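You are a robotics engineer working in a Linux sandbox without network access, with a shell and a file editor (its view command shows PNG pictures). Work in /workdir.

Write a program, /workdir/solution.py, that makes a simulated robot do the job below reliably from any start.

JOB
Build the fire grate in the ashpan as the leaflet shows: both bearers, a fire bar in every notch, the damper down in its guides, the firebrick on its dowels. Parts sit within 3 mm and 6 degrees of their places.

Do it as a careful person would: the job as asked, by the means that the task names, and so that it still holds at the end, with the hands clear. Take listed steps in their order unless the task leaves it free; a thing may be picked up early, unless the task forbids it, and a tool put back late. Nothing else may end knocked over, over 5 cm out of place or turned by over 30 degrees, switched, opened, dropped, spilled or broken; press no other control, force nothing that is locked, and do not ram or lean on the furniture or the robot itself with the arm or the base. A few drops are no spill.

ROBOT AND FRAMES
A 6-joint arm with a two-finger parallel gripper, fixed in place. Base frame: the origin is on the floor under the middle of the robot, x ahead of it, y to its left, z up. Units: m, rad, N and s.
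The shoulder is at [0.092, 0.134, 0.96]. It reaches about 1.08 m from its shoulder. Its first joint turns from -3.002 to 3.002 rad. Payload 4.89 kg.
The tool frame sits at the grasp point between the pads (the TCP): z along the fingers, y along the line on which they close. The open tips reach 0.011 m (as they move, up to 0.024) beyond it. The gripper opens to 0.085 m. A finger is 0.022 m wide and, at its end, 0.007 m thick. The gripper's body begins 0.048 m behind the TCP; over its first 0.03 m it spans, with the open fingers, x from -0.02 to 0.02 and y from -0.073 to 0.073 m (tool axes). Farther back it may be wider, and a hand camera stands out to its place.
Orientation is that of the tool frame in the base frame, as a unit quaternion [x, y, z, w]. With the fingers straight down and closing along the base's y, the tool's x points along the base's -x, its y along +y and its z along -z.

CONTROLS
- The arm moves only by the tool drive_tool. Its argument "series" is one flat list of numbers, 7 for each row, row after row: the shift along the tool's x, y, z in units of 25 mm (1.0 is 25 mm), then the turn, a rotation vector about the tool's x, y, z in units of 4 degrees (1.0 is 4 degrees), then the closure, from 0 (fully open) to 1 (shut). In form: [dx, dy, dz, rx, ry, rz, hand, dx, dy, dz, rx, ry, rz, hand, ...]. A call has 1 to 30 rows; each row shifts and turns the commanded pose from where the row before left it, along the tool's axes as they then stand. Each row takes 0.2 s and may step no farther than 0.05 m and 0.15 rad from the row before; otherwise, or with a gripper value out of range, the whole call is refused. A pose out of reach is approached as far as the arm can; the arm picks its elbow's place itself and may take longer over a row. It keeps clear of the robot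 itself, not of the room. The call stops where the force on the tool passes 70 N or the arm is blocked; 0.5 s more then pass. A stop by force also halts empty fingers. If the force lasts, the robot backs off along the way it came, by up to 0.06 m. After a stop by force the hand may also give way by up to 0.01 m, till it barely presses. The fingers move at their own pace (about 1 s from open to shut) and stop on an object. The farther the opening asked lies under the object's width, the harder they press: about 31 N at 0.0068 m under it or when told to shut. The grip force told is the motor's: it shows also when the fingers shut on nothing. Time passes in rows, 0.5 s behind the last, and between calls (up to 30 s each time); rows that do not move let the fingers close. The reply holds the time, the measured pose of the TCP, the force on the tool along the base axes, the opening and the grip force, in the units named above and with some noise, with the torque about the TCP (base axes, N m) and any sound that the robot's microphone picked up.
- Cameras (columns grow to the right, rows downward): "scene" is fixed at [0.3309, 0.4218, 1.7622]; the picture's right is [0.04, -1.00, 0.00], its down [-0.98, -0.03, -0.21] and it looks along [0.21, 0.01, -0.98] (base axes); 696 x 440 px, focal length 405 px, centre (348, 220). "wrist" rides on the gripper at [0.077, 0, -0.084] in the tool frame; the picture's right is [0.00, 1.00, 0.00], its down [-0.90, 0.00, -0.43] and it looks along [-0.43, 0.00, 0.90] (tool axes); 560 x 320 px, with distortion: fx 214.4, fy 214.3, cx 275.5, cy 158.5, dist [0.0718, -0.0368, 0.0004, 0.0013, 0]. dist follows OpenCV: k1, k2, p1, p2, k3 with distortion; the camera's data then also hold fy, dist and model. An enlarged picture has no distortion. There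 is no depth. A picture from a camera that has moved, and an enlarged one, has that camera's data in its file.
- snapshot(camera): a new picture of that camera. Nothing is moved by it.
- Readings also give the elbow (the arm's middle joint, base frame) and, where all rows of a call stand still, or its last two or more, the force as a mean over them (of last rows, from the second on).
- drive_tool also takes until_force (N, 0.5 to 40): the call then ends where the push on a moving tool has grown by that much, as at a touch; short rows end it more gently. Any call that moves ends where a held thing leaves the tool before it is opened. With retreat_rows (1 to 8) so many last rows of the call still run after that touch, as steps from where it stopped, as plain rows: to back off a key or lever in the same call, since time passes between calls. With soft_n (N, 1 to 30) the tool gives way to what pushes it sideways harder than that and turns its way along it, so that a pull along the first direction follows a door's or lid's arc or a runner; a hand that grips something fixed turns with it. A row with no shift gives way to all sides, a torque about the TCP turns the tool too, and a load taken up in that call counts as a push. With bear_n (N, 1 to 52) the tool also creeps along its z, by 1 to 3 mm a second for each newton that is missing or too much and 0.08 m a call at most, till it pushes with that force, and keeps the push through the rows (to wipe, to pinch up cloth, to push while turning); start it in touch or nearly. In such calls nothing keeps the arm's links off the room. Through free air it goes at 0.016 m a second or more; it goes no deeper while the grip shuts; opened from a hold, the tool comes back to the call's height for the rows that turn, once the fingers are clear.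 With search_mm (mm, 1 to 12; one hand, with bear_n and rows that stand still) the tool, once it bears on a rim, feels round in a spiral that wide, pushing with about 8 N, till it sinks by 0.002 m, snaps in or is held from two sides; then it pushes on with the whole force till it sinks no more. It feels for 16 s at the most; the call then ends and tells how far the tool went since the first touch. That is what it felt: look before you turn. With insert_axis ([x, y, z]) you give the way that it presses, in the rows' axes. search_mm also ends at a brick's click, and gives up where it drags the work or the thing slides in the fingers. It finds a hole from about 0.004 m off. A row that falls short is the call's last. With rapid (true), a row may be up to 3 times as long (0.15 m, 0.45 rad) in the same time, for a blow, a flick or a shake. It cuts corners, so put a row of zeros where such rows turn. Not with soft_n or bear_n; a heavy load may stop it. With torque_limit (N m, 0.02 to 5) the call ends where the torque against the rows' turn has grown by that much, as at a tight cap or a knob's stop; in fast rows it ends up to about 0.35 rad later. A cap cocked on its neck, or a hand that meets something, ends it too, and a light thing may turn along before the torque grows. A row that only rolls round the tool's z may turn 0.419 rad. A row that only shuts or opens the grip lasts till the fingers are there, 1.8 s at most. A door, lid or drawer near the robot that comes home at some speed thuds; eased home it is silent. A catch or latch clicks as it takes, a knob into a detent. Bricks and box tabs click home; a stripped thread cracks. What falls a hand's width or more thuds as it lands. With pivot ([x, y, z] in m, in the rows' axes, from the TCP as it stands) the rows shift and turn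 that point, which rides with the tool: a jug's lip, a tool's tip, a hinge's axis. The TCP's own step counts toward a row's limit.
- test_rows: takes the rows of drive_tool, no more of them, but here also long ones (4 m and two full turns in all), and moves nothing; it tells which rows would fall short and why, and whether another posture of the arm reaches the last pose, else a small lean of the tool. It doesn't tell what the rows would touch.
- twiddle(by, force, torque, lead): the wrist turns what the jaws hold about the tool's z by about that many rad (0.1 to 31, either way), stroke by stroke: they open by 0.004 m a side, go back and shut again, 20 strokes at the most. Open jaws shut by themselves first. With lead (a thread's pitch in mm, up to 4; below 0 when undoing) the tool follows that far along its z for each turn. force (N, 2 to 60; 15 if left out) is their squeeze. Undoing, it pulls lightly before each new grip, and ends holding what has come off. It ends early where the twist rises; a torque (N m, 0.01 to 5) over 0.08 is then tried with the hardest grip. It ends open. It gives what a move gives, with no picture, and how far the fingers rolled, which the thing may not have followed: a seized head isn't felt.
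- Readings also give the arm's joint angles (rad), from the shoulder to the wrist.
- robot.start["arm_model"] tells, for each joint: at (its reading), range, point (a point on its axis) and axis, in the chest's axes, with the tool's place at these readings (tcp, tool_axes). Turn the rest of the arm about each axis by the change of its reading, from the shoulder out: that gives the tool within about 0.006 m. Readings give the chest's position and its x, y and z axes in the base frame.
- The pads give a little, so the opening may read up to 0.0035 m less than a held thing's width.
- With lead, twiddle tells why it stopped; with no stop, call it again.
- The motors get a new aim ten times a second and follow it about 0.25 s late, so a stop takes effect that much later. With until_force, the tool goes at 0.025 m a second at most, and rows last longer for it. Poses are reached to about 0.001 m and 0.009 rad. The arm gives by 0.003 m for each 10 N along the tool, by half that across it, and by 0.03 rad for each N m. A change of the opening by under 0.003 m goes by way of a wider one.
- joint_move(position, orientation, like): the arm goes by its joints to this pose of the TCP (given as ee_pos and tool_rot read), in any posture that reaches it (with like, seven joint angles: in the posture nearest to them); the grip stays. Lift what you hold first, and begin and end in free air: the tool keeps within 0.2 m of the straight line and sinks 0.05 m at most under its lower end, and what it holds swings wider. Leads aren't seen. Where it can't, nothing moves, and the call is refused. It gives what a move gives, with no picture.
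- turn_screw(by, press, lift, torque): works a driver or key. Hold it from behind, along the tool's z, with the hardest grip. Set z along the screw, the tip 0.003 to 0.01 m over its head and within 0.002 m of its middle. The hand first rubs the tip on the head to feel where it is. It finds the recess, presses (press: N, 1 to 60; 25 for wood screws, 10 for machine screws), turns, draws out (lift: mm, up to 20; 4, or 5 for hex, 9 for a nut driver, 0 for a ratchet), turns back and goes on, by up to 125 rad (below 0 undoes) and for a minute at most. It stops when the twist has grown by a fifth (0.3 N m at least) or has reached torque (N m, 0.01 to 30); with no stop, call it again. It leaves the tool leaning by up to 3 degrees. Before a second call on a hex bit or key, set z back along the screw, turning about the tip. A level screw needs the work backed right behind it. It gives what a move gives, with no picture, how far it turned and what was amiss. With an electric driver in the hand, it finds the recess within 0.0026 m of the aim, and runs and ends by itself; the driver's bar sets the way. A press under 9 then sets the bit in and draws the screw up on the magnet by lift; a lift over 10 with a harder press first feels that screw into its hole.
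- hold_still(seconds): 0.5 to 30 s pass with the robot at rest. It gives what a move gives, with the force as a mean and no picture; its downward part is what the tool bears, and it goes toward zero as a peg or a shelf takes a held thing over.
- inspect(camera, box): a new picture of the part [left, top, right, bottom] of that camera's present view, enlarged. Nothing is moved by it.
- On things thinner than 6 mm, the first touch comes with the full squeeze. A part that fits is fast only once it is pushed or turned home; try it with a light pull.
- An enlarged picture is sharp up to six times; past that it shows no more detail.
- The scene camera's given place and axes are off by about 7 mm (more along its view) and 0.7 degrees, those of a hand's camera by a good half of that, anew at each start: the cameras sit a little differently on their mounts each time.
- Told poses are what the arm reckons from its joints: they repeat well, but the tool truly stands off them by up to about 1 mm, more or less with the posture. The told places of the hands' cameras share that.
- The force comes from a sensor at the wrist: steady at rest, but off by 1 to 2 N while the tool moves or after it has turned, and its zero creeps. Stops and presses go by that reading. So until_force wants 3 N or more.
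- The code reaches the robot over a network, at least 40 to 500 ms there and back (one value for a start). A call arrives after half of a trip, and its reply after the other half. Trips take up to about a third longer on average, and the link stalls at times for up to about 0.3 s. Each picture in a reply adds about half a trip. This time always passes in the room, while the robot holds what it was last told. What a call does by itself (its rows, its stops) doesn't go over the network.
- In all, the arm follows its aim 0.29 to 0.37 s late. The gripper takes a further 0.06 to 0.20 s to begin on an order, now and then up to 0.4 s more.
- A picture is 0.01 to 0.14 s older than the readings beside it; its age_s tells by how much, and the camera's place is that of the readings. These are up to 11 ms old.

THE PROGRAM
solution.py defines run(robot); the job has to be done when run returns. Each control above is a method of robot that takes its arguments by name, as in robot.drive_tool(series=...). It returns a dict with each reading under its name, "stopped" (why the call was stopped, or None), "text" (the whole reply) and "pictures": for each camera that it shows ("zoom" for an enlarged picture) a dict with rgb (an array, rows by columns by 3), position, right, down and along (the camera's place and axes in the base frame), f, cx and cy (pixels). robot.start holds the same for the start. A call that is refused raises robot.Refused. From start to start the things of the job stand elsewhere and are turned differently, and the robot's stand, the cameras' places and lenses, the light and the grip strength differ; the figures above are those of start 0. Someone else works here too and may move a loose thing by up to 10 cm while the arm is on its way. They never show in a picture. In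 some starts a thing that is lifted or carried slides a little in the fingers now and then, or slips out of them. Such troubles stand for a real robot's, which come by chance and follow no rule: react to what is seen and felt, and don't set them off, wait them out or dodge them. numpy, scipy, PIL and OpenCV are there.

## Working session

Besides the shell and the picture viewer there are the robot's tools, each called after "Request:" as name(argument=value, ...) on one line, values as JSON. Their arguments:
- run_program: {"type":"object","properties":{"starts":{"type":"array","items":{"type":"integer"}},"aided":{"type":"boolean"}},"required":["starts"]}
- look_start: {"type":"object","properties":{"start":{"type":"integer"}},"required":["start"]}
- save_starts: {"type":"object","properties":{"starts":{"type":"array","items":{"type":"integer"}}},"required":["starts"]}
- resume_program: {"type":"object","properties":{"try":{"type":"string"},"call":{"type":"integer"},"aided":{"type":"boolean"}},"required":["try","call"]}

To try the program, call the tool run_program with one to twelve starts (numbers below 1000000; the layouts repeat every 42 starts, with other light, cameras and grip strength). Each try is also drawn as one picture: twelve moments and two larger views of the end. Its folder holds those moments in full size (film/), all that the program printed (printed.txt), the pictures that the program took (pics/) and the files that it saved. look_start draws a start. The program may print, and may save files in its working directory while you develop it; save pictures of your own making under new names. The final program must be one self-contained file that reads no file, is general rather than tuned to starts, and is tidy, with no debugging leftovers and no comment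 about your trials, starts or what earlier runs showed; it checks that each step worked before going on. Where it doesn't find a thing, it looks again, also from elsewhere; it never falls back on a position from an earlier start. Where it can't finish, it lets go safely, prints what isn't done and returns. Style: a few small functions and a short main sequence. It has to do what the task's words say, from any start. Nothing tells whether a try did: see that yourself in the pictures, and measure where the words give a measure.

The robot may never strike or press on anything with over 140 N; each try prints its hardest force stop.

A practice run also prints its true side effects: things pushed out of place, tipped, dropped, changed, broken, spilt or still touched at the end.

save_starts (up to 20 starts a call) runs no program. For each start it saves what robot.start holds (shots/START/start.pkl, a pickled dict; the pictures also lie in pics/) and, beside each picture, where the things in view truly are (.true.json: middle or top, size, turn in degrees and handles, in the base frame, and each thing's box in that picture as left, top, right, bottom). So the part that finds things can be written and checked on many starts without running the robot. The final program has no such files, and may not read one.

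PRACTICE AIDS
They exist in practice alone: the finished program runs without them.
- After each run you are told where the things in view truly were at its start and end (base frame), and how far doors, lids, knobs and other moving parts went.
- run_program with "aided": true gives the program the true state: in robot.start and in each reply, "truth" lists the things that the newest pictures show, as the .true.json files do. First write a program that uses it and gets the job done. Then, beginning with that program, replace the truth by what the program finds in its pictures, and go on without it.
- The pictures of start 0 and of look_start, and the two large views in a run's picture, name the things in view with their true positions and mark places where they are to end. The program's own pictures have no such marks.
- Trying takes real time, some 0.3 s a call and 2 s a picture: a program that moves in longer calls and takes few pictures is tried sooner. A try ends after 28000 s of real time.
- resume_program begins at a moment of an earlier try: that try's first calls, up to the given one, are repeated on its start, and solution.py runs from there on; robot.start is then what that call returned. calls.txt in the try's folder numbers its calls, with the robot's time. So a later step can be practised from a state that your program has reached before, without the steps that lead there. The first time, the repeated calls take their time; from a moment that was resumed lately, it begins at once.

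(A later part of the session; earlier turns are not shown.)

Request:
run_program(starts=[0,1,16,17,19,20,22,24], aided=true)

```text
start 0: the program ran to its end; ended at 601 s after 301 calls; force stops 0; side effects: none; picture: runs/013_start0/film.png
truly, at the start (base frame, m): grate bearer middle [0.788, 0.279, 0.765], turned -45.0 degrees; grate bearer middle [0.824, 0.244, 0.765], turned -45.0 degrees; fire bar middle [0.389, 0.481, 0.763], turned -45.0 degrees; fire bar middle [0.417, 0.509, 0.763], turned -45.0 degrees; fire bar middle [0.445, 0.537, 0.763], turned -45.0 degrees; fire bar middle [0.474, 0.566, 0.763], turned -45.0 degrees; fire bar middle [0.502, 0.594, 0.763], turned -45.0 degrees; fire bar middle [0.53, 0.622, 0.763], turned -45.0 degrees; fire bar middle [0.559, 0.651, 0.763], turned -45.0 degrees; damper plate middle [0.905, 0.226, 0.781], turned -45.0 degrees; firebrick middle [0.752, 0.099, 0.775], turned -116.0 degrees
truly, at the end (base frame, m): grate bearer middle [0.636, 0.453, 0.78], turned -45.0 degrees; grate bearer middle [0.707, 0.382, 0.78], turned -45.0 degrees; fire bar middle [0.644, 0.389, 0.791], turned -45.0 degrees; fire bar middle [0.699, 0.445, 0.791], turned -45.0 degrees; fire bar middle [0.69, 0.435, 0.791], turned -45.0 degrees; fire bar middle [0.681, 0.427, 0.791], turned -45.0 degrees; fire bar middle [0.671, 0.417, 0.791], turned -45.0 degrees; fire bar middle [0.662, 0.408, 0.791], turned -45.0 degrees; fire bar middle [0.653, 0.398, 0.791], turned -45.0 degrees; damper plate middle [0.607, 0.481, 0.785], turned -45.0 degrees; firebrick middle [0.743, 0.346, 0.805], turned -45.0 degrees
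The fire grate is built.
real 989

start 1: the program ran to its end; ended at 612 s after 264 calls; force stops 0; side effects: none; picture: runs/013_start1/film.png
truly, at the start (base frame, m): grate bearer middle [0.824, 0.315, 0.765], turned -45.0 degrees; grate bearer middle [0.859, 0.279, 0.765], turned -45.0 degrees; fire bar middle [0.424, 0.516, 0.763], turned -45.0 degrees; fire bar middle [0.453, 0.544, 0.763], turned -45.0 degrees; fire bar middle [0.481, 0.573, 0.763], turned -45.0 degrees; fire bar middle [0.509, 0.601, 0.763], turned -45.0 degrees; fire bar middle [0.537, 0.629, 0.763], turned -45.0 degrees; fire bar middle [0.566, 0.658, 0.763], turned -45.0 degrees; fire bar middle [0.594, 0.686, 0.763], turned -45.0 degrees; damper plate middle [0.94, 0.262, 0.781], turned -45.0 degrees; firebrick middle [0.974, 0.176, 0.766], turned -57.0 degrees
truly, at the end (base frame, m): grate bearer middle [0.672, 0.488, 0.78], turned -45.0 degrees; grate bearer middle [0.743, 0.417, 0.78], turned -45.0 degrees; fire bar middle [0.68, 0.425, 0.791], turned -45.0 degrees; fire bar middle [0.735, 0.48, 0.791], turned -45.0 degrees; fire bar middle [0.726, 0.471, 0.791], turned -45.0 degrees; fire bar middle [0.717, 0.462, 0.791], turned -45.0 degrees; fire bar middle [0.708, 0.453, 0.791], turned -45.0 degrees; fire bar middle [0.698, 0.443, 0.791], turned -45.0 degrees; fire bar middle [0.689, 0.435, 0.791], turned -45.0 degrees; damper plate middle [0.644, 0.517, 0.785], turned -45.0 degrees; firebrick middle [0.778, 0.381, 0.805], turned -45.0 degrees
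fire bar: the part slipped out of the fingers
The fire grate is built.
real 951

start 16: the program ran to its end; ended at 327 s after 150 calls; force stops 0; side effects: none; picture: runs/013_start16/film.png
truly, at the start (base frame, m): grate bearer middle [0.824, 0.244, 0.765], turned -45.0 degrees; grate bearer middle [0.859, 0.209, 0.765], turned -45.0 degrees; fire bar middle [0.424, 0.445, 0.763], turned -45.0 degrees; fire bar middle [0.453, 0.474, 0.763], turned -45.0 degrees; fire bar middle [0.481, 0.502, 0.763], turned -45.0 degrees; fire bar middle [0.509, 0.53, 0.763], turned -45.0 degrees; fire bar middle [0.537, 0.559, 0.763], turned -45.0 degrees; fire bar middle [0.566, 0.587, 0.763], turned -45.0 degrees; fire bar middle [0.594, 0.615, 0.763], turned -45.0 degrees; damper plate middle [0.94, 0.191, 0.781], turned -45.0 degrees; firebrick middle [0.755, 0.076, 0.775], turned -25.0 degrees
truly, at the end (base frame, m): grate bearer middle [0.671, 0.417, 0.78], turned -45.0 degrees; grate bearer middle [0.743, 0.347, 0.78], turned -45.0 degrees; fire bar middle [0.424, 0.445, 0.763], turned -45.0 degrees; fire bar middle [0.453, 0.474, 0.763], turned -45.0 degrees; fire bar middle [0.725, 0.4, 0.791], turned -45.0 degrees; fire bar middle [0.716, 0.391, 0.791], turned -45.0 degrees; fire bar middle [0.707, 0.382, 0.791], turned -45.0 degrees; fire bar middle [0.698, 0.373, 0.791], turned -45.0 degrees; fire bar middle [0.594, 0.615, 0.763], turned -45.0 degrees; damper plate middle [0.94, 0.191, 0.781], turned -45.0 degrees; firebrick middle [0.755, 0.076, 0.775], turned -25.0 degrees
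Stopped: the fire bar lies where the hand cannot take it.
Not in place: fire bar, fire bar, fire bar, fire bar, damper plate, firebrick
real 527

start 17: the program ran to its end; ended at 521 s after 245 calls; force stops 0; side effects: none; picture: runs/013_start17/film.png
truly, at the start (base frame, m): grate bearer middle [0.93, 0.279, 0.765], turned -45.0 degrees; grate bearer middle [0.965, 0.244, 0.765], turned -45.0 degrees; fire bar middle [0.53, 0.481, 0.763], turned -45.0 degrees; fire bar middle [0.559, 0.509, 0.763], turned -45.0 degrees; fire bar middle [0.587, 0.537, 0.763], turned -45.0 degrees; fire bar middle [0.615, 0.566, 0.763], turned -45.0 degrees; fire bar middle [0.643, 0.594, 0.763], turned -45.0 degrees; fire bar middle [0.672, 0.622, 0.763], turned -45.0 degrees; fire bar middle [0.7, 0.651, 0.763], turned -45.0 degrees; damper plate middle [1.047, 0.226, 0.781], turned -45.0 degrees; firebrick middle [0.867, 0.116, 0.775], turned 145.0 degrees
truly, at the end (base frame, m): grate bearer middle [0.778, 0.453, 0.78], turned -45.0 degrees; grate bearer middle [0.848, 0.382, 0.78], turned -45.0 degrees; fire bar middle [0.786, 0.39, 0.791], turned -45.0 degrees; fire bar middle [0.841, 0.444, 0.791], turned -46.0 degrees; fire bar middle [0.832, 0.436, 0.791], turned -45.0 degrees; fire bar middle [0.822, 0.427, 0.791], turned -46.0 degrees; fire bar middle [0.813, 0.417, 0.791], turned -45.0 degrees; fire bar middle [0.804, 0.408, 0.791], turned -45.0 degrees; fire bar middle [0.795, 0.399, 0.791], turned -45.0 degrees; damper plate middle [0.749, 0.481, 0.785], turned -45.0 degrees; firebrick middle [0.884, 0.346, 0.805], turned 135.0 degrees
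The fire grate is built.
real 845

start 19: the program ran to its end; ended at 620 s after 289 calls; force stops 0; side effects: none; picture: runs/013_start19/film.png
truly, at the start (base frame, m): grate bearer middle [0.753, 0.244, 0.765], turned -45.0 degrees; grate bearer middle [0.788, 0.209, 0.765], turned -45.0 degrees; fire bar middle [0.354, 0.445, 0.763], turned -45.0 degrees; fire bar middle [0.382, 0.474, 0.763], turned -45.0 degrees; fire bar middle [0.41, 0.502, 0.763], turned -45.0 degrees; fire bar middle [0.438, 0.53, 0.763], turned -45.0 degrees; fire bar middle [0.467, 0.559, 0.763], turned -45.0 degrees; fire bar middle [0.495, 0.587, 0.763], turned -45.0 degrees; fire bar middle [0.523, 0.615, 0.763], turned -45.0 degrees; damper plate middle [0.87, 0.191, 0.781], turned -45.0 degrees; firebrick middle [0.734, 0.083, 0.775], turned 9.0 degrees
truly, at the end (base frame, m): grate bearer middle [0.601, 0.417, 0.78], turned -45.0 degrees; grate bearer middle [0.672, 0.346, 0.78], turned -45.0 degrees; fire bar middle [0.609, 0.354, 0.791], turned -45.0 degrees; fire bar middle [0.664, 0.409, 0.791], turned -45.0 degrees; fire bar middle [0.655, 0.4, 0.791], turned -45.0 degrees; fire bar middle [0.645, 0.391, 0.791], turned -45.0 degrees; fire bar middle [0.637, 0.382, 0.791], turned -45.0 degrees; fire bar middle [0.627, 0.373, 0.791], turned -45.0 degrees; fire bar middle [0.618, 0.363, 0.791], turned -45.0 degrees; damper plate middle [0.573, 0.446, 0.785], turned -45.0 degrees; firebrick middle [0.707, 0.311, 0.805], turned -45.0 degrees
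fire bar: the part slipped out of the fingers
The fire grate is built.
real 943

start 20: the program ran to its end; ended at 696 s after 283 calls; force stops 0; side effects: none; picture: runs/013_start20/film.png
truly, at the start (base frame, m): grate bearer middle [0.859, 0.35, 0.765], turned -45.0 degrees; grate bearer middle [0.894, 0.315, 0.765], turned -45.0 degrees; fire bar middle [0.46, 0.552, 0.763], turned -45.0 degrees; fire bar middle [0.488, 0.58, 0.763], turned -45.0 degrees; fire bar middle [0.516, 0.608, 0.763], turned -45.0 degrees; fire bar middle [0.544, 0.636, 0.763], turned -45.0 degrees; fire bar middle [0.573, 0.665, 0.763], turned -45.0 degrees; fire bar middle [0.601, 0.693, 0.763], turned -45.0 degrees; fire bar middle [0.629, 0.721, 0.763], turned -45.0 degrees; damper plate middle [0.976, 0.297, 0.781], turned -45.0 degrees; firebrick middle [0.998, 0.45, 0.751], turned -149.0 degrees; fire grate board middle [0.718, 0.463, 0.752], turned -45.0 degrees
truly, at the end (base frame, m): grate bearer middle [0.707, 0.524, 0.78], turned -45.0 degrees; grate bearer middle [0.778, 0.453, 0.78], turned -45.0 degrees; fire bar middle [0.716, 0.461, 0.791], turned -45.0 degrees; fire bar middle [0.771, 0.516, 0.791], turned -45.0 degrees; fire bar middle [0.76, 0.507, 0.791], turned -45.0 degrees; fire bar middle [0.752, 0.497, 0.791], turned -45.0 degrees; fire bar middle [0.743, 0.488, 0.791], turned -45.0 degrees; fire bar middle [0.734, 0.479, 0.791], turned -45.0 degrees; fire bar middle [0.725, 0.47, 0.791], turned -45.0 degrees; damper plate middle [0.678, 0.552, 0.785], turned -45.0 degrees; firebrick middle [0.814, 0.417, 0.805], turned -45.0 degrees
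The fire grate is built.
real 1082

start 22: the program ran to its end; ended at 274 s after 112 calls; force stops 0; side effects: none; picture: runs/013_start22/film.png
truly, at the start (base frame, m): grate bearer middle [0.859, 0.279, 0.765], turned -45.0 degrees; grate bearer middle [0.894, 0.244, 0.765], turned -45.0 degrees; fire bar middle [0.46, 0.481, 0.763], turned -45.0 degrees; fire bar middle [0.488, 0.509, 0.763], turned -45.0 degrees; fire bar middle [0.516, 0.537, 0.763], turned -45.0 degrees; fire bar middle [0.544, 0.566, 0.763], turned -45.0 degrees; fire bar middle [0.573, 0.594, 0.763], turned -45.0 degrees; fire bar middle [0.601, 0.622, 0.763], turned -45.0 degrees; fire bar middle [0.629, 0.651, 0.763], turned -45.0 degrees; damper plate middle [0.976, 0.226, 0.781], turned -45.0 degrees; firebrick middle [0.777, 0.101, 0.773], turned -73.0 degrees
truly, at the end (base frame, m): grate bearer middle [0.708, 0.453, 0.78], turned -45.0 degrees; grate bearer middle [0.778, 0.382, 0.78], turned -45.0 degrees; fire bar middle [0.46, 0.481, 0.763], turned -45.0 degrees; fire bar middle [0.488, 0.509, 0.763], turned -45.0 degrees; fire bar middle [0.516, 0.537, 0.763], turned -45.0 degrees; fire bar middle [0.752, 0.427, 0.791], turned -45.0 degrees; fire bar middle [0.743, 0.417, 0.791], turned -45.0 degrees; fire bar middle [0.601, 0.622, 0.763], turned -45.0 degrees; fire bar middle [0.629, 0.651, 0.763], turned -45.0 degrees; damper plate middle [0.976, 0.226, 0.781], turned -45.0 degrees; firebrick middle [0.777, 0.101, 0.773], turned -73.0 degrees
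Stopped: the fire bar lies where the hand cannot take it.
Not in place: fire bar, fire bar, fire bar, fire bar, fire bar, fire bar, damper plate, firebrick
real 460

start 24: the program ran to its end; ended at 696 s after 301 calls; force stops 0; side effects: none; picture: runs/013_start24/film.png
truly, at the start (base frame, m): grate bearer middle [0.753, 0.244, 0.765], turned -45.0 degrees; grate bearer middle [0.788, 0.209, 0.765], turned -45.0 degrees; fire bar middle [0.354, 0.445, 0.763], turned -45.0 degrees; fire bar middle [0.382, 0.474, 0.763], turned -45.0 degrees; fire bar middle [0.41, 0.502, 0.763], turned -45.0 degrees; fire bar middle [0.438, 0.53, 0.763], turned -45.0 degrees; fire bar middle [0.467, 0.559, 0.763], turned -45.0 degrees; fire bar middle [0.495, 0.587, 0.763], turned -45.0 degrees; fire bar middle [0.523, 0.615, 0.763], turned -45.0 degrees; damper plate middle [0.87, 0.191, 0.781], turned -45.0 degrees; firebrick middle [0.762, 0.469, 0.766], turned 47.0 degrees; fire grate board middle [0.612, 0.357, 0.752], turned -45.0 degrees; ashpan middle [0.642, 0.376, 0.767], turned -45.0 degrees
truly, at the end (base frame, m): grate bearer middle [0.601, 0.417, 0.78], turned -45.0 degrees; grate bearer middle [0.672, 0.346, 0.78], turned -45.0 degrees; fire bar middle [0.609, 0.354, 0.791], turned -45.0 degrees; fire bar middle [0.664, 0.41, 0.791], turned -45.0 degrees; fire bar middle [0.655, 0.4, 0.791], turned -45.0 degrees; fire bar middle [0.645, 0.391, 0.791], turned -45.0 degrees; fire bar middle [0.636, 0.381, 0.791], turned -45.0 degrees; fire bar middle [0.627, 0.372, 0.791], turned -45.0 degrees; fire bar middle [0.617, 0.363, 0.791], turned -45.0 degrees; damper plate middle [0.573, 0.445, 0.785], turned -45.0 degrees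; firebrick middle [0.707, 0.311, 0.805], turned -45.0 degrees
fire bar: the part slipped out of the fingers
The fire grate is built.
real 1054
```

```bash
cd /workdir; for s in 0 1 16 17 19 20 22 24; do echo "== $s"; grep -E "survey|tile|search|STOP|REACH" runs/013_start$s/dbg.txt | cut -c1-170; done
```

```text
== 0
[39/25 #16] survey 0.910 <646.8 392.6 749.4|-0.0 0.0 -45.0> <-5.3 3.3 7.8|-0.0 0.4 -0.1> <-10.9 -1.3 12.2|-0.2 0.3 -0.3>
[51/32 #18] tile <-182.3 -229.3 1.2|-119.7 1.6 -133.6> 0.159
[65/32 #19] tile <-116.6 -221.0 -0.9|71.5 67.8 -65.3> 0.156
[83/32 #20] tile <283.5 -134.7 25.6|-3.1 -4.1 -73.4> 0.214
[109/32 #21] tile <-208.5 5.6 54.0|-13.4 9.7 -106.4> 0.013
[132/32 #22] tile <-56.5 -20.6 72.0|-7.0 21.5 -86.2> 0.123
[145/32 #23] tile <233.1 269.1 16.2|48.0 164.9 -27.3> 0.130
[205/74 #29] search [ 283.48 -134.67   25.59] 40 0.187 <282.1 -132.9 25.1|0.6 0.0 -71.0> TRUE-est [-0.1 -0.3  0.5] yaw -71.0 tilt 0/1
== 1
[47/30 #16] survey 0.917 <683.0 426.7 749.2|0.0 -0.0 -45.0> <-2.4 -2.0 -8.4|-0.3 -0.3 -0.1> <7.2 -10.1 -0.5|-0.8 0.2 -0.1>
[67/38 #18] tile <-160.7 -208.5 21.7|125.3 124.6 16.0> 0.104
[85/38 #19] tile <42.6 -223.2 8.4|70.8 -74.0 66.9> 0.159
[112/38 #20] tile <384.6 27.9 14.1|20.8 178.3 -1.1> 0.233
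[140/38 #21] tile <-241.4 308.7 27.8|-20.7 -3.1 -155.1> 0.152
[164/38 #22] tile <-92.0 200.4 19.4|-43.1 74.4 -59.5> 0.100
[190/38 #23] tile <385.4 30.6 8.3|19.8 178.0 0.5> 0.247
[239/87 #29] search [385.41  30.59   8.33] 40 0.169 <383.9 27.9 15.8|178.8 -18.6 1.1> TRUE-est [-0.8  1.   1.1] yaw -12.0 tilt 0/179
[739/458 #200] search [-244.71 -119.78   66.68] 120 0.138 <-244.7 -119.3 14.8|3.4 -0.1 -0.1> TRUE-est [-1.5 -0.9 -1. ] yaw 0.0 tilt 0/3
== 16
[45/25 #16] survey 0.881 <682.0 357.8 748.8|-0.0 0.0 -45.1> <-2.6 1.2 6.0|0.6 0.0 -0.1> <-2.2 -7.0 13.1|-0.6 0.7 0.2>
[73/32 #18] tile <-155.8 -210.2 17.3|123.6 117.9 20.6> 0.122
[99/32 #19] tile <-36.6 -232.8 -2.4|-128.2 6.3 -121.1> 0.166
[123/32 #20] tile <256.1 -144.5 22.4|-172.3 -31.1 -18.5> 0.266
[147/32 #21] tile <-192.4 9.8 56.9|-2.2 12.3 -65.2> 0.041
[166/32 #22] tile <-104.2 312.2 27.1|0.5 5.6 9.2> 0.153
[188/32 #23] tile <198.5 -3.9 63.7|30.7 -154.7 -14.5> 0.002
[228/79 #29] search [ 256.11 -144.51   22.37] 40 0.233 <250.4 -146.8 24.9|0.4 0.7 -160.1> TRUE-est [ 0.7 -0.4  1.2] yaw 20.0 tilt 0/1
== 17
[46/28 #16] survey 0.913 <788.6 391.8 749.1|0.0 -0.0 -45.2> <-1.7 -1.7 2.8|-0.5 0.3 0.1> <4.3 -8.1 -14.9|-0.3 1.1 0.3>
[65/36 #18] tile <-159.9 -224.6 9.3|77.8 72.1 -57.6> 0.175
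[83/36 #19] tile <176.9 -216.3 25.3|95.5 87.9 62.4> 0.124
[111/36 #20] tile <252.2 -139.5 25.2|2.0 -1.2 -170.1> 0.232
[138/36 #21] tile <-204.9 68.7 59.1|68.1 -73.8 -100.6> 0.028
[161/36 #22] tile <188.9 1.0 39.3|115.5 -22.8 78.6> 0.003
[186/36 #23] tile <190.0 -9.2 43.2|-26.5 101.2 57.1> 0.004
[235/83 #29] search [ 252.2  -139.54   25.19] 40 0.207 <251.9 -139.4 25.1|0.6 0.7 -170.1> TRUE-est [-1.   0.7  0.9] yaw 190.0 tilt 0/1
== 19
[45/27 #16] survey 0.922 <612.4 356.9 748.9|-0.0 -0.1 -45.0> <-1.8 -0.9 10.2|0.4 -0.1 -0.2> <-8.3 -0.8 -10.2|0.4 -0.3 -0.0>
[71/34 #18] tile <-152.2 -207.9 19.7|121.4 118.7 21.5> 0.106
[84/34 #19] tile <-21.3 -224.2 25.6|69.8 74.8 -69.6> 0.162
[107/34 #20] tile <281.0 -106.6 24.8|-159.9 -81.5 -0.6> 0.263
[130/34 #21] tile <-194.7 57.3 53.8|-90.1 -135.0 -17.1> 0.024
[157/34 #22] tile <136.8 308.9 50.7|3.6 172.4 -9.9> 0.108
[180/34 #23] tile <200.7 29.0 30.4|-117.9 -9.1 -105.5> -0.009
[222/82 #29] search [ 280.95 -106.63   24.83] 40 0.241 <280.1 -107.0 25.2|-159.9 -81.3 -0.5> TRUE-est [-0.3 -0.5  0.5] yaw 54.0 tilt 0/179
[437/257 #105] search [-244.53    0.01   68.66] 120 0.119 <-245.3 0.7 13.8|-1.5 2.6 -179.7> TRUE-est [-0.5 -0.3  0.5] yaw 0.0 tilt 0/2
== 20
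[47/30 #16] survey 0.896 <718.0 463.2 749.4|0.0 0.0 -45.0> <1.8 1.1 -5.5|0.5 -0.1 -0.3> <-2.7 -0.9 3.0|0.1 0.1 0.3>
[66/38 #18] tile <-470.9 -206.3 38.2|53.7 52.5 79.3> 0.105
[85/38 #19] tile <-55.5 -229.1 6.6|-135.3 0.2 116.5> 0.164
[109/38 #20] tile <203.7 -183.9 9.4|39.5 -39.6 -83.9> 0.102
[129/38 #21] tile <-317.2 307.8 15.2|36.4 -169.6 4.1> 0.086
[144/38 #22] tile <207.9 185.9 9.0|73.2 61.5 -68.8> 0.289
[167/38 #23] tile <212.5 196.5 -18.4|-69.8 68.2 62.4> 0.333
[223/87 #29] search [212.54 196.54 -18.37] 40 0.214 <207.8 188.9 1.0|67.2 -70.1 68.4> TRUE-est [-0.7 -0.1  0.6] yaw -104.0 tilt 90/89
== 22
[47/28 #16] survey 0.900 <718.1 392.9 749.9|0.0 -0.0 -45.1> <-0.9 2.7 -5.3|0.1 -0.0 0.3> <-7.8 -2.9 6.8|0.0 -0.0 0.3>
[74/35 #18] tile <-250.5 -186.7 17.5|14.1 -10.1 -89.2> 0.107
[100/35 #19] tile <-107.1 -223.8 1.6|-71.8 57.7 60.3> 0.171
[125/35 #20] tile <256.9 -166.4 21.7|-160.7 42.4 -24.5> 0.228
[151/35 #21] tile <-204.2 45.9 55.9|-14.8 0.4 -107.7> 0.030
[171/35 #22] tile <171.8 24.7 37.7|-3.7 166.6 4.4> 0.048
[192/35 #23] tile <218.9 7.5 42.7|17.1 129.9 -107.8> 0.051
[233/84 #29] search [ 256.92 -166.35   21.71] 40 0.230 <248.1 -163.7 23.2|12.0 2.8 -28.3> TRUE-est [ 0.3 -0.6  0.1] yaw -28.0 tilt 12/12
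== 24
[50/31 #16] survey 0.926 <611.4 357.5 748.0|-0.0 0.1 -45.2> <-4.6 4.9 7.0|-0.0 -0.1 -0.0> <-3.1 -9.8 8.1|0.3 -0.1 0.1>
[81/39 #18] tile <-418.8 -210.2 16.4|-17.0 -27.5 88.1> 0.186
[108/39 #19] tile <-121.4 -221.9 -5.3|71.6 -76.6 67.3> 0.156
[133/39 #20] tile <373.3 -211.4 21.2|90.1 84.6 62.1> 0.147
[160/39 #21] tile <-167.0 233.8 25.0|40.5 -3.6 -88.7> 0.122
[183/39 #22] tile <28.9 188.0 9.1|125.8 127.0 1.3> 0.225
[203/39 #23] tile <192.8 20.2 65.5|10.1 -101.8 -114.9> -0.015
[245/94 #29] search [ 28.88 188.02   9.1 ] 40 0.200 <26.8 186.0 15.2|-0.4 1.0 -87.5> TRUE-est [ 0.2 -0.6  3.1] yaw 92.0 tilt 0/1
[555/358 #143] search [-244.99  -39.97   68.2 ] 120 0.187 <-245.9 -40.3 14.3|-8.6 0.1 -0.0> TRUE-est [ 1.4 -0.6  1.3] yaw 0.0 tilt 11/9
```

```bash
cd /workdir && for s in 0 1 16 17 19 20 22 24; do echo "== $s"; grep -E "examine" runs/013_start$s/dbg.txt | sed 's/^\[[0-9/]* //; s/examine //; s/TRUE-est//; s/yaw.*tilt//' | cut -c1-130; done
```

```text
== 0
#35] 0.896 <282.1 -132.8 24.7|0.1 0.4 -70.8>  [-0.2 -0.4  0.8]  0/0
#54] 0.892 <-50.5 34.6 31.2|0.1 0.4 0.0>  [ 0.1  0.4 -0.5]  0/0
#73] 0.921 <49.6 34.8 31.3|-0.1 0.6 0.2>  [ 0.4  0.3 -0.6]  0/1
#92] 0.983 <-0.8 35.1 41.6|2.3 -0.1 -0.1>  [ 0.6 -0.8  0.1]  0/2
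#111] 0.995 <-0.4 47.9 41.7|1.4 -0.1 -0.1>  [ 0.2 -0.8 -0. ]  0/1
#130] 0.981 <-0.3 21.8 41.6|2.3 -0.1 0.0>  [ 0.1 -0.2  0.1]  0/2
#149] 0.995 <-0.2 60.6 41.7|1.3 -0.1 0.2>  [ 0.7 -0.1  0. ]  0/1
#168] 0.962 <0.1 9.0 41.5|0.8 -0.1 0.1>  [-0.2 -0.1  0.1]  0/1
#187] 0.990 <-0.6 73.7 41.5|-0.6 -0.1 0.0>  [0.4 0.2 0.2]  0/1
#206] 0.971 <0.3 -4.4 41.6|1.7 -0.1 0.0>  [ 0.2 -0.2  0. ]  0/2
#225] 0.871 <-91.0 34.6 35.3|-0.0 0.8 0.2>  [ 0.3 -0.3  0.3]  0/1
#281] 0.912 <99.8 32.5 61.7|-0.1 0.1 0.0>  [0.4 0.4 1. ]  0/0
#300] 0.887 <100.1 34.6 54.7|-0.3 0.0 0.0>  [0.8 0.5 1. ]  0/0
== 1
#35] 0.838 <383.7 28.3 15.7|0.2 -0.1 168.1>  [-0.7  0.6  1.1]  0/0
#54] 0.928 <-50.5 34.8 31.0|0.3 0.4 -0.1>  [-1.4  0.  -0.3]  0/0
#73] 0.956 <50.0 35.2 31.2|0.0 0.6 0.3>  [-0.7  0.5 -0.5]  0/1
#92] 0.923 <0.2 34.8 41.3|-4.4 -0.1 -0.2>  [-1.1  1.5  0.5]  0/4
#111] 0.997 <-0.0 48.5 41.5|1.1 -0.1 0.1>  [-0.9  0.6  0.3]  0/1
#130] 0.990 <0.3 22.7 41.4|2.0 -0.1 -0.5>  [-1.2 -0.6  0.3]  0/2
#149] 0.995 <0.2 61.1 41.2|-1.4 -0.0 0.1>  [-1.1  0.7  0.6]  0/1
#168] 0.990 <-0.5 9.7 41.3|-0.2 -0.1 -0.2>  [-1.1  0.4  0.4]  0/0
#187] 0.990 <0.3 74.2 41.5|-0.6 -0.0 0.2>  [-1.2  0.3  0.2]  0/1
#206] 0.965 <-244.9 -119.6 13.5|1.8 -0.0 0.0>  [-1.3 -0.5  0.2]  0/2
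#225] 0.973 <0.3 -3.5 41.5|0.6 -0.1 0.0>  [-1.3  0.2  0.3]  0/1
#244] 0.857 <-90.1 35.0 35.1|-0.3 -0.4 0.1>  [-1.3  1.2  0.6]  0/0
#263] 0.892 <100.2 34.5 54.3|-0.8 -0.6 -180.0>  [-0.7  0.5  1.5]  0/1
== 16
#35] 0.850 <250.7 -146.7 24.6|0.7 0.6 -159.7>  [ 0.4 -0.5  1.5]  0/1
#54] 0.848 <-50.4 34.8 31.2|0.1 0.4 0.0>  [ 0.7 -0.8  0. ]  0/0
#73] 0.864 <49.6 35.3 31.4|-0.0 0.4 0.1>  [ 1.   0.3 -0.2]  0/0
#92] 0.985 <0.2 35.3 42.0|2.4 0.1 0.1>  [0.9 0.2 0.2]  0/2
#111] 0.976 <-0.2 48.9 41.8|4.1 0.1 0.5>  [ 0.6 -1.4  0.4]  0/4
#130] 0.992 <0.0 21.9 41.9|2.2 0.0 0.5>  [0.5 0.1 0.3]  0/2
#149] 0.900 <-0.4 61.7 41.6|4.5 0.2 0.4>  [ 0.8 -1.4  0.6]  0/5
== 17
#35] 0.858 <251.7 -139.2 24.8|1.2 0.7 -170.0>  [-0.8  0.5  1.1]  0/1
#54] 0.924 <-49.9 35.6 31.2|0.0 0.5 -0.2>  [-1.   0.  -0.2]  0/1
#73] 0.910 <50.0 34.6 31.4|-0.0 0.5 -0.0>  [-1.2  0.6 -0.4]  0/0
#92] 0.977 <-0.3 35.5 41.6|2.4 -0.1 -0.2>  [-0.4 -0.4  0.4]  0/2
#111] 0.990 <-0.6 48.3 41.6|1.4 -0.0 -0.5>  [-0.9  0.2  0.3]  0/1
#130] 0.967 <-0.1 22.4 41.5|1.8 -0.1 -0.4>  [-0.6 -0.1  0.4]  0/2
#149] 0.989 <-0.0 61.0 41.5|0.1 -0.1 -0.2>  [-0.8  0.9  0.5]  0/0
#168] 0.967 <0.1 9.3 41.6|1.5 -0.1 -0.3>  [-0.7  0.3  0.4]  0/2
#187] 0.992 <0.6 73.8 41.5|-0.2 -0.0 -0.5>  [-0.8  0.2  0.5]  0/0
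#206] 0.977 <0.5 -3.8 41.6|0.1 -0.1 -0.4>  [-1.   0.7  0.4]  0/0
#225] 0.861 <-90.3 34.7 35.2|-0.2 0.2 0.3>  [-1.  -0.   0.8]  0/0
#244] 0.836 <99.9 34.9 54.6|0.9 0.1 179.9>  [-0.2  0.5  1.3]  0/1
== 19
#35] 0.828 <280.5 -106.6 24.8|1.4 1.1 -125.8>  [-0.8 -0.9  1. ]  0/1
#54] 0.919 <-49.7 34.6 31.3|0.0 0.4 0.0>  [-0.8 -0.1 -0.2]  0/0
#73] 0.905 <50.3 34.6 31.3|-0.1 0.5 0.1>  [-0.5 -0.1 -0.3]  0/1
#92] 0.971 <-0.0 35.8 41.7|2.2 -0.1 -0.2>  [-0.3 -0.6  0.4]  0/2
#111] 0.964 <-244.9 1.0 14.2|2.4 -0.2 -0.0>  [-0.8 -0.5  0.2]  0/2
#130] 0.989 <-0.5 48.1 41.8|1.9 -0.0 -0.4>  [-0.5 -0.9  0.3]  0/2
#149] 0.964 <-0.3 22.3 41.8|2.2 -0.1 0.0>  [-0.7 -0.6  0.3]  0/2
#168] 0.990 <-0.0 60.8 41.5|0.6 -0.1 -0.1>  [-0.3 -0.1  0.6]  0/1
#187] 0.977 <-0.3 9.1 41.7|2.3 -0.1 -0.3>  [-0.  -0.8  0.4]  0/2
#206] 0.987 <-0.3 73.6 41.6|0.2 -0.1 -0.3>  [-0.1 -0.2  0.5]  0/0
#225] 0.956 <-0.2 -4.3 42.0|1.5 0.0 -0.3>  [-0.1 -0.1  0.1]  0/2
#244] 0.833 <-90.4 35.0 35.5|-0.5 -0.1 0.1>  [-0.5  0.2  0.7]  0/1
#288] 0.887 <100.1 34.9 54.7|-0.9 0.4 -179.7>  [-0.7 -0.4  1.3]  0/1
== 20
#35] 0.878 <207.8 188.6 1.3|-68.4 70.6 68.1>  [-0.7  0.2  0.3]  90/90
#54] 0.885 <-50.3 34.5 31.3|0.1 0.4 -0.1>  [ 0.1 -0.1 -0.8]  0/0
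#73] 0.903 <50.3 35.2 31.6|-0.0 0.5 0.1>  [-0.7  0.  -1. ]  0/1
#92] 0.876 <0.3 35.8 41.7|0.4 -0.0 0.1>  [-0.2 -0.6 -0.1]  0/0
#111] 0.992 <-0.2 48.7 41.9|3.2 0.0 0.1>  [ 0.2 -0.8 -0.3]  0/3
#130] 0.975 <0.2 22.9 41.7|1.9 -0.0 0.5>  [-0.1 -0.4 -0.2]  0/2
#149] 0.992 <-1.0 61.3 41.5|0.6 -0.0 0.1>  [0.3 0.1 0. ]  0/1
#168] 0.981 <0.1 9.9 41.6|0.2 -0.0 0.1>  [-0.  -0.1 -0. ]  0/0
#187] 0.982 <0.6 75.0 41.3|0.1 0.0 0.1>  [-0.5 -0.2  0.3]  0/0
#206] 0.977 <0.3 -3.4 42.0|0.7 -0.0 0.1>  [-0.2  0.4 -0.4]  0/1
#225] 0.826 <-91.1 34.5 35.4|0.1 0.6 0.4>  [-0.1 -0.   0.1]  0/1
#244] 0.980 <139.4 -85.2 10.0|-35.3 85.4 35.0>  [-0.7  0.3  0.6]  90/90
#263] 0.929 <240.2 -85.6 25.1|-0.1 -0.9 44.5>  [-0.3  0.   0.5]  0/1
#282] 0.842 <100.5 35.5 55.0|0.4 0.6 0.3>  [-0.  -0.2  0.5]  0/1
== 22
#35] 0.834 <247.9 -163.7 22.9|4.4 -15.5 150.5>  [ 0.5 -0.6  0.3]  12/12
#54] 0.892 <-49.7 35.3 31.3|-0.0 0.4 0.0>  [ 0.  -0.  -1.2]  0/0
#73] 0.899 <50.3 35.4 31.3|-0.1 0.5 0.1>  [-0.3 -0.6 -1.3]  0/1
#92] 0.994 <-0.2 35.4 41.7|2.6 0.1 -0.0>  [ 0.  -1.4 -0.7]  0/3
#111] 0.987 <0.1 51.0 41.3|12.2 0.1 0.2>  [-0.3 -2.9 -0.2]  0/12
== 24
#35] 0.871 <27.0 186.2 15.7|-0.2 1.1 -87.1>  [ 0.  -0.8  2.6]  0/1
#54] 0.934 <-49.8 35.3 31.2|0.0 0.3 0.0>  [ 0.2 -0.7  0.8]  0/0
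#73] 0.944 <49.9 35.1 31.3|-0.0 0.5 -0.3>  [0.1 0.4 0.9]  0/1
#92] 0.906 <0.1 35.1 41.5|-2.0 -0.0 -0.2>  [0.5 0.3 1.6]  0/2
#111] 1.000 <-0.1 47.0 41.5|-0.2 0.0 0.2>  [ 0.6 -0.4  1.6]  0/0
#130] 0.975 <-0.1 21.9 41.5|1.8 -0.1 -0.2>  [ 0.7 -0.7  1.6]  0/2
#149] 0.984 <-245.2 -39.8 14.3|-10.1 -0.0 -0.0>  [ 0.6 -1.1  1.3]  11/10
#168] 0.992 <0.1 61.0 41.5|-0.3 -0.0 -0.2>  [ 0.4 -0.2  1.6]  0/0
#187] 0.973 <-0.3 9.2 41.5|1.7 -0.0 -0.2>  [ 0.2 -0.   1.6]  0/2
#206] 0.997 <-0.6 73.8 41.6|-1.1 -0.1 -0.2>  [0.3 0.5 1.5]  0/1
#225] 0.979 <0.0 -4.1 41.7|1.9 -0.1 -0.2>  [ 0.6 -0.1  1.4]  0/2
#244] 0.878 <-90.6 35.0 35.2|0.6 1.0 -0.0>  [ 1.3 -0.6  1.8]  0/1
#300] 0.846 <100.3 35.1 54.4|1.0 0.2 179.7>  [-0.  -0.2  2.8]  0/1
```

```bash
cd /workdir && for s in 0 19 24 17 1; do echo "== $s"; sed -n '/PLAN damper/,$p' runs/013_start$s/dbg.txt | grep -v slide | sed 's/^\[[0-9/]* //; s/TRUE-est//; s/yaw//' | cut -c1-170 | head -24; done
```

```text
== 0
#206] PLAN damper plate 4.304 8 0.000 <0.0 0.0 45.4|-127.3 127.3 0.0> <-90.6 35.0 35.5|0.0 0.0 0.0>
#208] prepick 0.862 <300.2 65.1 31.3|0.3 -0.3 0.1>  [ 0.1 -0.3  0.5]  0.0 tilt 0/0
#215] inhand 0.843 <-0.4 0.1 0.2|0.0 -0.2 -0.1> [ 0.16  0.13 -0.27] <-91.0 34.9 101.2|0.1 0.2 0.4>  [ 0.5 -0.5  0.2]  0.0 tilt 1/0
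#217] inhand 0.777 <-0.3 0.3 0.3|-0.1 -0.1 -0.2> [ 0.21  0.01 -0.25] <-90.8 35.5 69.1|0.3 0.0 -0.0>  [ 0.3 -1.2  0.2]  0.0 tilt 0/0
#219] lowered (0, 0) -0.584 -0.568 <0.4 -0.1 0.6|0.2 -0.1 0.2>
#225] examine 0.871 <-91.0 34.6 35.3|-0.0 0.8 0.2>  [ 0.3 -0.3  0.3]  0.0 tilt 0/1
#225] PLAN firebrick 2.881 22 0.334 <0.0 -0.0 20.1|127.2 -127.2 -0.1> <100.3 35.0 55.5|0.0 0.0 0.0>
#227] prepick 0.902 <282.9 -132.7 23.7|0.3 -0.5 -70.9>  [-0.9 -0.5  1.8]  -71.0 tilt 0/1
#234] inhand 0.894 <0.9 0.1 2.3|-0.3 -2.6 0.4> [ 0.02 -0.04 -0.24] <99.8 34.7 92.7|2.7 0.4 -0.3>  [ 0.4 -0.5 -2.3]  0.0 tilt 0/3
#236] inhand 0.892 <0.8 -0.2 2.2|-0.1 -2.5 0.2> [-0.32  0.21 -0.68] <100.0 34.8 65.4|2.4 0.1 -0.3>  [-0.1 -0.2 -2.4]  0.0 tilt 0/2
#238] lowered (0, 0) -0.897 10.651 <0.9 -0.2 -10.6|0.2 0.0 -0.0>
#241] inhand 0.908 <0.8 -0.0 2.6|-0.2 -2.3 0.4> [ 0.03  0.12 -0.36] <101.1 34.6 65.7|2.2 -0.1 -0.4>  [-0.2 -0.8 -1.4]  0.0 tilt 0/2
#243] lowered (0, 0) -0.572 4.070 <-0.4 -0.1 -4.1|0.1 -0.0 -0.0>
#246] inhand 0.879 <0.7 0.1 2.7|-0.2 -2.1 0.4> [ 0.03 -0.09 -0.49] <100.3 35.4 65.4|2.1 -0.1 -0.4>  [-0.1 -1.1 -1.2]  0.0 tilt 0/2
#248] lowered (-0.7, 0.7) -0.701 3.932 <0.3 -0.9 -3.9|0.2 0.0 -0.0>
#251] inhand 0.871 <0.4 -0.0 3.0|-0.2 -2.0 0.4> [-0.04 -0.2  -0.46] <99.3 36.0 65.5|1.9 -0.1 -0.4>  [ 0.2 -1.2 -1.3]  0.0 tilt 0/2
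#253] lowered (-0.7, -0.7) -0.677 3.863 <-0.6 -0.8 -3.9|0.1 -0.0 -0.0>
#256] inhand 0.929 <0.7 -0.1 2.6|-0.2 -2.4 0.4> [-0.09  0.1  -0.48] <99.5 34.7 65.8|2.4 0.1 -0.3>  [-0.1 -1.  -1.6]  0.0 tilt 0/2
#258] lowered (0.7, 0.7) -0.731 3.748 <0.3 -0.0 -3.7|-0.0 -0.2 -0.0>
#261] inhand 0.870 <0.4 0.2 2.8|-0.1 -1.6 0.5> [ 0.22 -0.2  -0.41] <101.0 35.2 65.7|1.6 0.1 -0.4>  [ 0.1 -0.4 -1.4]  0.0 tilt 0/2
#263] lowered (0.7, -0.7) -0.625 3.713 <-0.7 -0.4 -3.7|-0.0 -0.2 -0.0>
#266] inhand 0.929 <0.5 0.0 2.8|-0.1 -2.3 0.4> [-0.03 -0.11 -0.35] <101.1 34.8 65.8|2.3 0.1 -0.3>  [-0.2 -1.2 -1.5]  0.0 tilt 0/2
#268] lowered (0, 1.5) -0.564 3.971 <0.6 -0.2 -4.0|-0.0 -0.2 -0.0>
#271] inhand 0.870 <1.0 0.1 3.1|-0.2 -1.9 0.5> [ 0.06  0.29 -0.31] <100.3 37.5 65.5|1.9 0.1 -0.4>  [-0.  -0.1 -1.1]  0.0 tilt 0/2
== 19
#225] PLAN damper plate 4.340 8 0.000 <0.0 0.0 45.4|-127.3 127.3 0.0> <-90.6 35.0 35.5|0.0 0.0 0.0>
#227] prepick 0.891 <299.9 65.6 31.0|0.4 0.1 0.1>  [-0.5 -0.6  0.7]  0.0 tilt 0/0
#234] inhand 0.951 <-1.0 -0.9 1.1|-0.1 0.6 -0.0> [-0.09  0.24 -0.13] <-89.7 35.8 100.6|-0.5 0.3 0.2>  [-0.5 -1.2  1.5]  0.0 tilt 0/1
#236] inhand 0.935 <-0.3 -0.9 0.7|-0.2 -0.5 -0.0> [-0.06 -0.22 -0.31] <-89.3 35.7 69.3|0.6 0.4 -0.2>  [-0.8 -1.5  1.6]  0.0 tilt 0/1
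#238] lowered (0, 0) -0.312 -0.635 <-0.7 -0.2 0.6|-0.2 -0.0 0.2>
#244] examine 0.833 <-90.4 35.0 35.5|-0.5 -0.1 0.1>  [-0.5  0.2  0.7]  0.0 tilt 0/1
#244] PLAN firebrick 2.851 68 0.295 <-0.0 0.0 4.8|180.0 -0.0 2.2> <100.3 35.0 55.5|0.0 0.0 180.0>
#246] prepick 0.914 <280.8 -106.1 23.9|0.8 0.7 -126.3>  [-1.1 -1.4  1.9]  54.0 tilt 0/1
#253] inhand 0.936 <0.1 -0.1 -0.6|0.0 0.5 0.1> [ 0.02  0.08 -0.1 ] <100.2 34.6 96.0|1.3 -0.1 179.9>  [-0.8  0.   0.9]  0.0 tilt 2/1
#255] inhand 0.945 <0.0 -0.3 -0.8|0.0 0.5 0.1> [ 0.1   0.42 -0.23] <100.2 34.7 68.7|1.3 -0.1 179.9>  [-0.7  0.2  1.1]  0.0 tilt 2/1
#257] lowered (0, 0) -2 5.300 <-0.2 0.3 -5.3|-0.1 0.3 0.0>
#260] inhand 0.943 <0.3 0.1 -0.6|0.0 0.6 0.1> [ 0.42  0.26 -0.17] <100.1 34.8 69.1|0.6 -0.0 179.9>  [-1.   0.7  0.7]  0.0 tilt 1/0
#262] lowered (0, 0) -2 5.261 <-0.2 0.2 -5.3|-0.0 -0.2 0.0>
#265] inhand 0.945 <0.3 -0.2 -0.9|0.0 0.6 0.1> [ 0.42  0.27 -0.15] <100.1 34.8 69.1|0.5 0.0 179.9>  [-0.9  0.7  0.7]  0.0 tilt 1/0
#267] lowered (-0.7, 0.7) -2 5.581 <-0.3 0.3 -5.6|-0.2 -0.3 0.2>
#270] inhand 0.930 <0.3 -0.1 -0.8|0.0 0.6 0.0> [ 0.18  0.18 -0.08] <99.4 35.7 68.7|1.4 -0.0 179.8>  [-1.3  0.4  1.2]  0.0 tilt 2/1
#272] lowered (-0.7, -0.7) -2 5.456 <0.1 -0.1 -5.5|-0.2 0.2 0.2>
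#275] inhand 0.929 <0.2 0.2 -0.7|-0.0 0.6 -0.0> [ 0.06 -0.03 -0.15] <99.4 34.0 69.0|1.5 -0.1 179.9>  [-1.4  0.5  0.8]  0.0 tilt 2/1
#277] lowered (0.7, 0.7) -2 2.885 <-0.7 -0.4 -2.9|-0.1 0.3 0.2>
#280] inhand 0.930 <0.2 0.1 -0.8|-0.0 0.6 0.1> [ 0.29  0.15 -0.14] <101.0 35.5 69.7|0.6 -0.1 179.9>  [-0.6 -0.1  1.1]  0.0 tilt 1/0
#282] lowered (0.7, -0.7) -2 -0.008 <-0.7 0.3 -0.0|-0.2 -0.4 -0.1>
#288] examine 0.887 <100.1 34.9 54.7|-0.9 0.4 -179.7>  [-0.7 -0.4  1.3]  0.0 tilt 0/1
== 24
#225] PLAN damper plate 4.324 8 0.000 <0.0 0.0 45.4|-127.3 127.3 0.0> <-90.6 35.0 35.5|0.0 0.0 0.0>
#227] prepick 0.913 <300.1 66.3 31.6|0.2 -0.4 0.1>  [ 0.2 -0.3  2. ]  0.0 tilt 0/0
#234] inhand 0.796 <-0.6 0.1 0.7|0.4 0.3 0.0> [0.15 0.51 0.09] <-90.2 35.8 100.2|-0.4 -0.1 0.1>  [ 0.3 -1.7  2.8]  0.0 tilt 0/0
#236] inhand 0.796 <-0.3 0.2 0.8|0.2 -0.4 0.0> [0.23 0.35 0.19] <-90.4 34.8 69.0|0.3 0.0 0.1>  [ 0.7 -0.8  3.2]  0.0 tilt 0/0
#238] lowered (0, 0) -0.103 -0.136 <-0.3 -0.6 0.1|0.3 0.0 -0.1>
#244] examine 0.878 <-90.6 35.0 35.2|0.6 1.0 -0.0>  [ 1.3 -0.6  1.8]  0.0 tilt 0/1
#244] PLAN firebrick 2.909 68 0.849 <0.0 -0.0 4.8|180.0 0.0 0.9> <100.3 35.0 55.5|0.0 0.0 180.0>
#246] prepick 0.727 <27.1 186.5 15.3|0.5 0.1 -87.9>  [-0.  -1.1  3. ]  92.0 tilt 0/0
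#253] inhand 0.575 <-0.5 0.2 -0.6|-0.1 -0.3 -0.1> [-0.3  -0.14  0.41] <100.6 35.4 96.9|0.7 0.1 -179.7>  [-1.4  0.  -4.2]  0.0 tilt 0/0
#255] inhand 0.618 <-0.4 0.2 -0.6|-0.1 -0.8 -0.1> [-0.09 -0.23 -0.11] <101.5 35.0 69.2|1.4 0.1 -179.7>  [-1.3 -0.3 -4.1]  0.0 tilt 0/1
#257] lowered (0, 0) -2 5.114 <-0.7 0.1 -5.1|-0.2 -0.1 -0.2>
#260] inhand 0.651 <-0.3 0.3 -0.8|-0.1 -0.7 -0.1> [-0.07 -0.24 -0.22] <100.5 35.1 68.7|1.2 0.1 -179.7>  [-1.1  0.3 -4.7]  0.0 tilt 0/1
#262] lowered (0, 0) -2 4.997 <-0.6 0.1 -5.0|-0.1 -0.1 -0.2>
#265] inhand 0.623 <-0.0 -0.1 0.2|-0.3 -3.6 -0.2> [-0.13 -0.4  -0.07] <100.0 34.5 68.4|-5.8 -0.3 179.7>  [-0.6  0.7 -3.2]  -1.0 tilt 0/4
#267] lowered (-0.7, 0.7) -2 10.960 <-1.2 -0.5 -11.0|0.0 -0.2 0.2>
#270] inhand 0.619 <0.2 0.1 0.2|-0.2 -3.4 -0.2> [-0.12 -0.34 -0.24] <100.0 35.4 67.7|-5.4 -0.3 179.8>  [-0.6 -0.1 -3.7]  -1.0 tilt 0/3
#272] lowered (-0.7, -0.7) -2 11.877 <-0.1 0.4 -11.9|0.0 -0.2 0.4>
#275] inhand 0.635 <-0.6 0.3 -0.8|-0.1 -0.6 -0.1> [-0.28 -0.23  0.09] <99.9 34.4 69.0|1.0 0.0 -179.8>  [-0.7 -0.5 -4.7]  0.0 tilt 0/1
#277] lowered (0.7, 0.7) -2 5.207 <0.1 -0.5 -5.2|-0.1 -0.1 -0.1>
#280] inhand 0.641 <-0.4 0.4 -0.6|-0.2 -1.0 -0.1> [-0.1  -0.39 -0.22] <101.7 36.3 68.8|1.7 0.2 -179.8>  [-1.6 -0.4 -3.8]  0.0 tilt 0/1
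#282] lowered (0.7, -0.7) -2 5.002 <0.1 0.3 -5.0|-0.1 -0.1 -0.1>
#285] inhand 0.628 <-0.2 0.6 -0.4|-0.1 -1.0 -0.1> [-0.27 -0.27  0.14] <101.4 35.0 69.0|1.6 0.1 -179.7>  [-1.4 -0.4 -3.6]  0.0 tilt 0/1
#287] lowered (0, 1.5) -2 10.759 <-0.4 -1.1 -10.8|0.0 -0.2 -0.1>
#290] inhand 0.655 <-0.5 0.4 -0.6|-0.1 -0.8 -0.1> [-0.07 -0.18 -0.1 ] <100.7 36.3 69.1|1.4 0.1 -179.7>  [-0.6 -0.2 -3.9]  0.0 tilt 0/1
== 17
#206] PLAN damper plate 10.327 8 30.000 <14.1 0.0 42.2|110.4 -110.4 -29.6> <-90.6 35.0 35.5|0.0 0.0 0.0>
#208] prepick 0.923 <299.7 65.8 31.2|0.1 -0.0 0.1>  [-0.   0.8  0.7]  0.0 tilt 0/0
#215] inhand 0.882 <-1.0 -0.2 1.3|0.1 0.2 0.0> [ 0.25  0.39 -0.09] <-90.3 36.3 100.8|-0.4 -0.2 0.0>  [-0.6 -1.2  1. ]  0.0 tilt 0/0
#217] inhand 0.878 <-1.3 -0.1 1.8|0.2 0.7 -0.1> [ 0.16  0.4  -0.05] <-90.2 37.0 68.6|-0.9 -0.3 0.0>  [-0.1 -1.1  1.3]  0.0 tilt 0/1
#219] lowered (0, 0) 1.702 1.097 <-0.8 -0.3 -0.8|0.1 0.2 -0.1>
#225] examine 0.861 <-90.3 34.7 35.2|-0.2 0.2 0.3>  [-1.  -0.   0.8]  0.0 tilt 0/0
#225] PLAN firebrick 2.973 68 0.390 <-0.0 0.0 4.8|-180.0 -0.0 -1.3> <100.3 35.0 55.5|0.0 0.0 180.0>
#227] prepick 0.890 <252.1 -139.2 23.7|0.9 -0.3 -170.2>  [-1.2  0.5  2.2]  190.0 tilt 0/1
#234] inhand 0.909 <-0.1 -0.4 -0.9|0.1 -0.1 -0.0> [ 0.13 -0.12 -0.31] <100.0 34.5 96.2|0.3 0.5 -179.8>  [-1.6  0.8  1.4]  180.0 tilt 1/0
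#236] inhand 0.977 <0.1 -0.2 -1.0|0.2 -0.1 -0.1> [ 0.14 -0.33 -0.3 ] <100.6 35.1 69.9|0.3 -0.4 -179.8>  [-1.4  0.7  0.8]  180.0 tilt 1/0
#238] lowered (0, 0) -2 -1.768 <-0.8 0.1 1.8|0.0 -0.2 -0.1>
#244] examine 0.836 <99.9 34.9 54.6|0.9 0.1 179.9>  [-0.2  0.5  1.3]  180.0 tilt 0/1
== 1
#225] PLAN damper plate 5.698 8 2.500 <0.0 0.0 45.4|-127.3 127.3 0.0> <-90.6 35.0 35.5|0.0 0.0 0.0>
#227] prepick 0.880 <299.7 65.1 31.3|0.3 0.3 0.1>  [-1.6  0.4  0.5]  0.0 tilt 0/0
#234] inhand 0.901 <-1.5 -0.3 0.8|-0.7 1.5 0.1> [ 0.04  0.14 -0.11] <-91.1 34.6 101.2|-1.6 1.0 -0.1>  [-1.  -0.3  1.4]  0.0 tilt 3/2
#236] inhand 0.893 <-1.9 -0.4 0.8|-0.5 1.6 0.1> [-0.08  0.06 -0.07] <-90.4 34.7 69.8|-1.8 0.3 -0.1>  [-1.8 -0.4  1.8]  0.0 tilt 3/2
#238] lowered (0, 0) -0.749 0.384 <-0.5 -0.3 -0.4|0.4 -0.2 0.0>
#244] examine 0.857 <-90.1 35.0 35.1|-0.3 -0.4 0.1>  [-1.3  1.2  0.6]  0.0 tilt 0/0
#244] PLAN firebrick 4.650 22 7.502 <3.7 0.0 27.2|-123.4 -123.4 8.0> <100.3 35.0 55.5|0.0 0.0 180.0>
#246] prepick 0.967 <383.9 28.5 15.5|-0.3 -0.7 168.0>  [-0.8  0.3  1.3]  -12.0 tilt 0/1
#253] inhand 0.974 <0.6 0.2 -0.4|0.2 -0.4 -0.1> [ 0.16 -0.02 -0.32] <99.9 35.2 96.1|-0.3 -0.5 179.9>  [-1.   0.5  1.4]  0.0 tilt 0/0
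#255] inhand 0.987 <0.6 0.1 -0.4|0.2 -0.4 -0.0> [ 0.17  0.23 -0.24] <100.2 35.6 68.8|-0.5 -0.6 179.9>  [-1.2  0.4  0.8]  0.0 tilt 0/0
#257] lowered (0, 0) -2 -1.163 <-0.2 0.2 1.2|0.1 -0.2 0.0>
#263] examine 0.892 <100.2 34.5 54.3|-0.8 -0.6 -180.0>  [-0.7  0.5  1.5]  0.0 tilt 0/1
```

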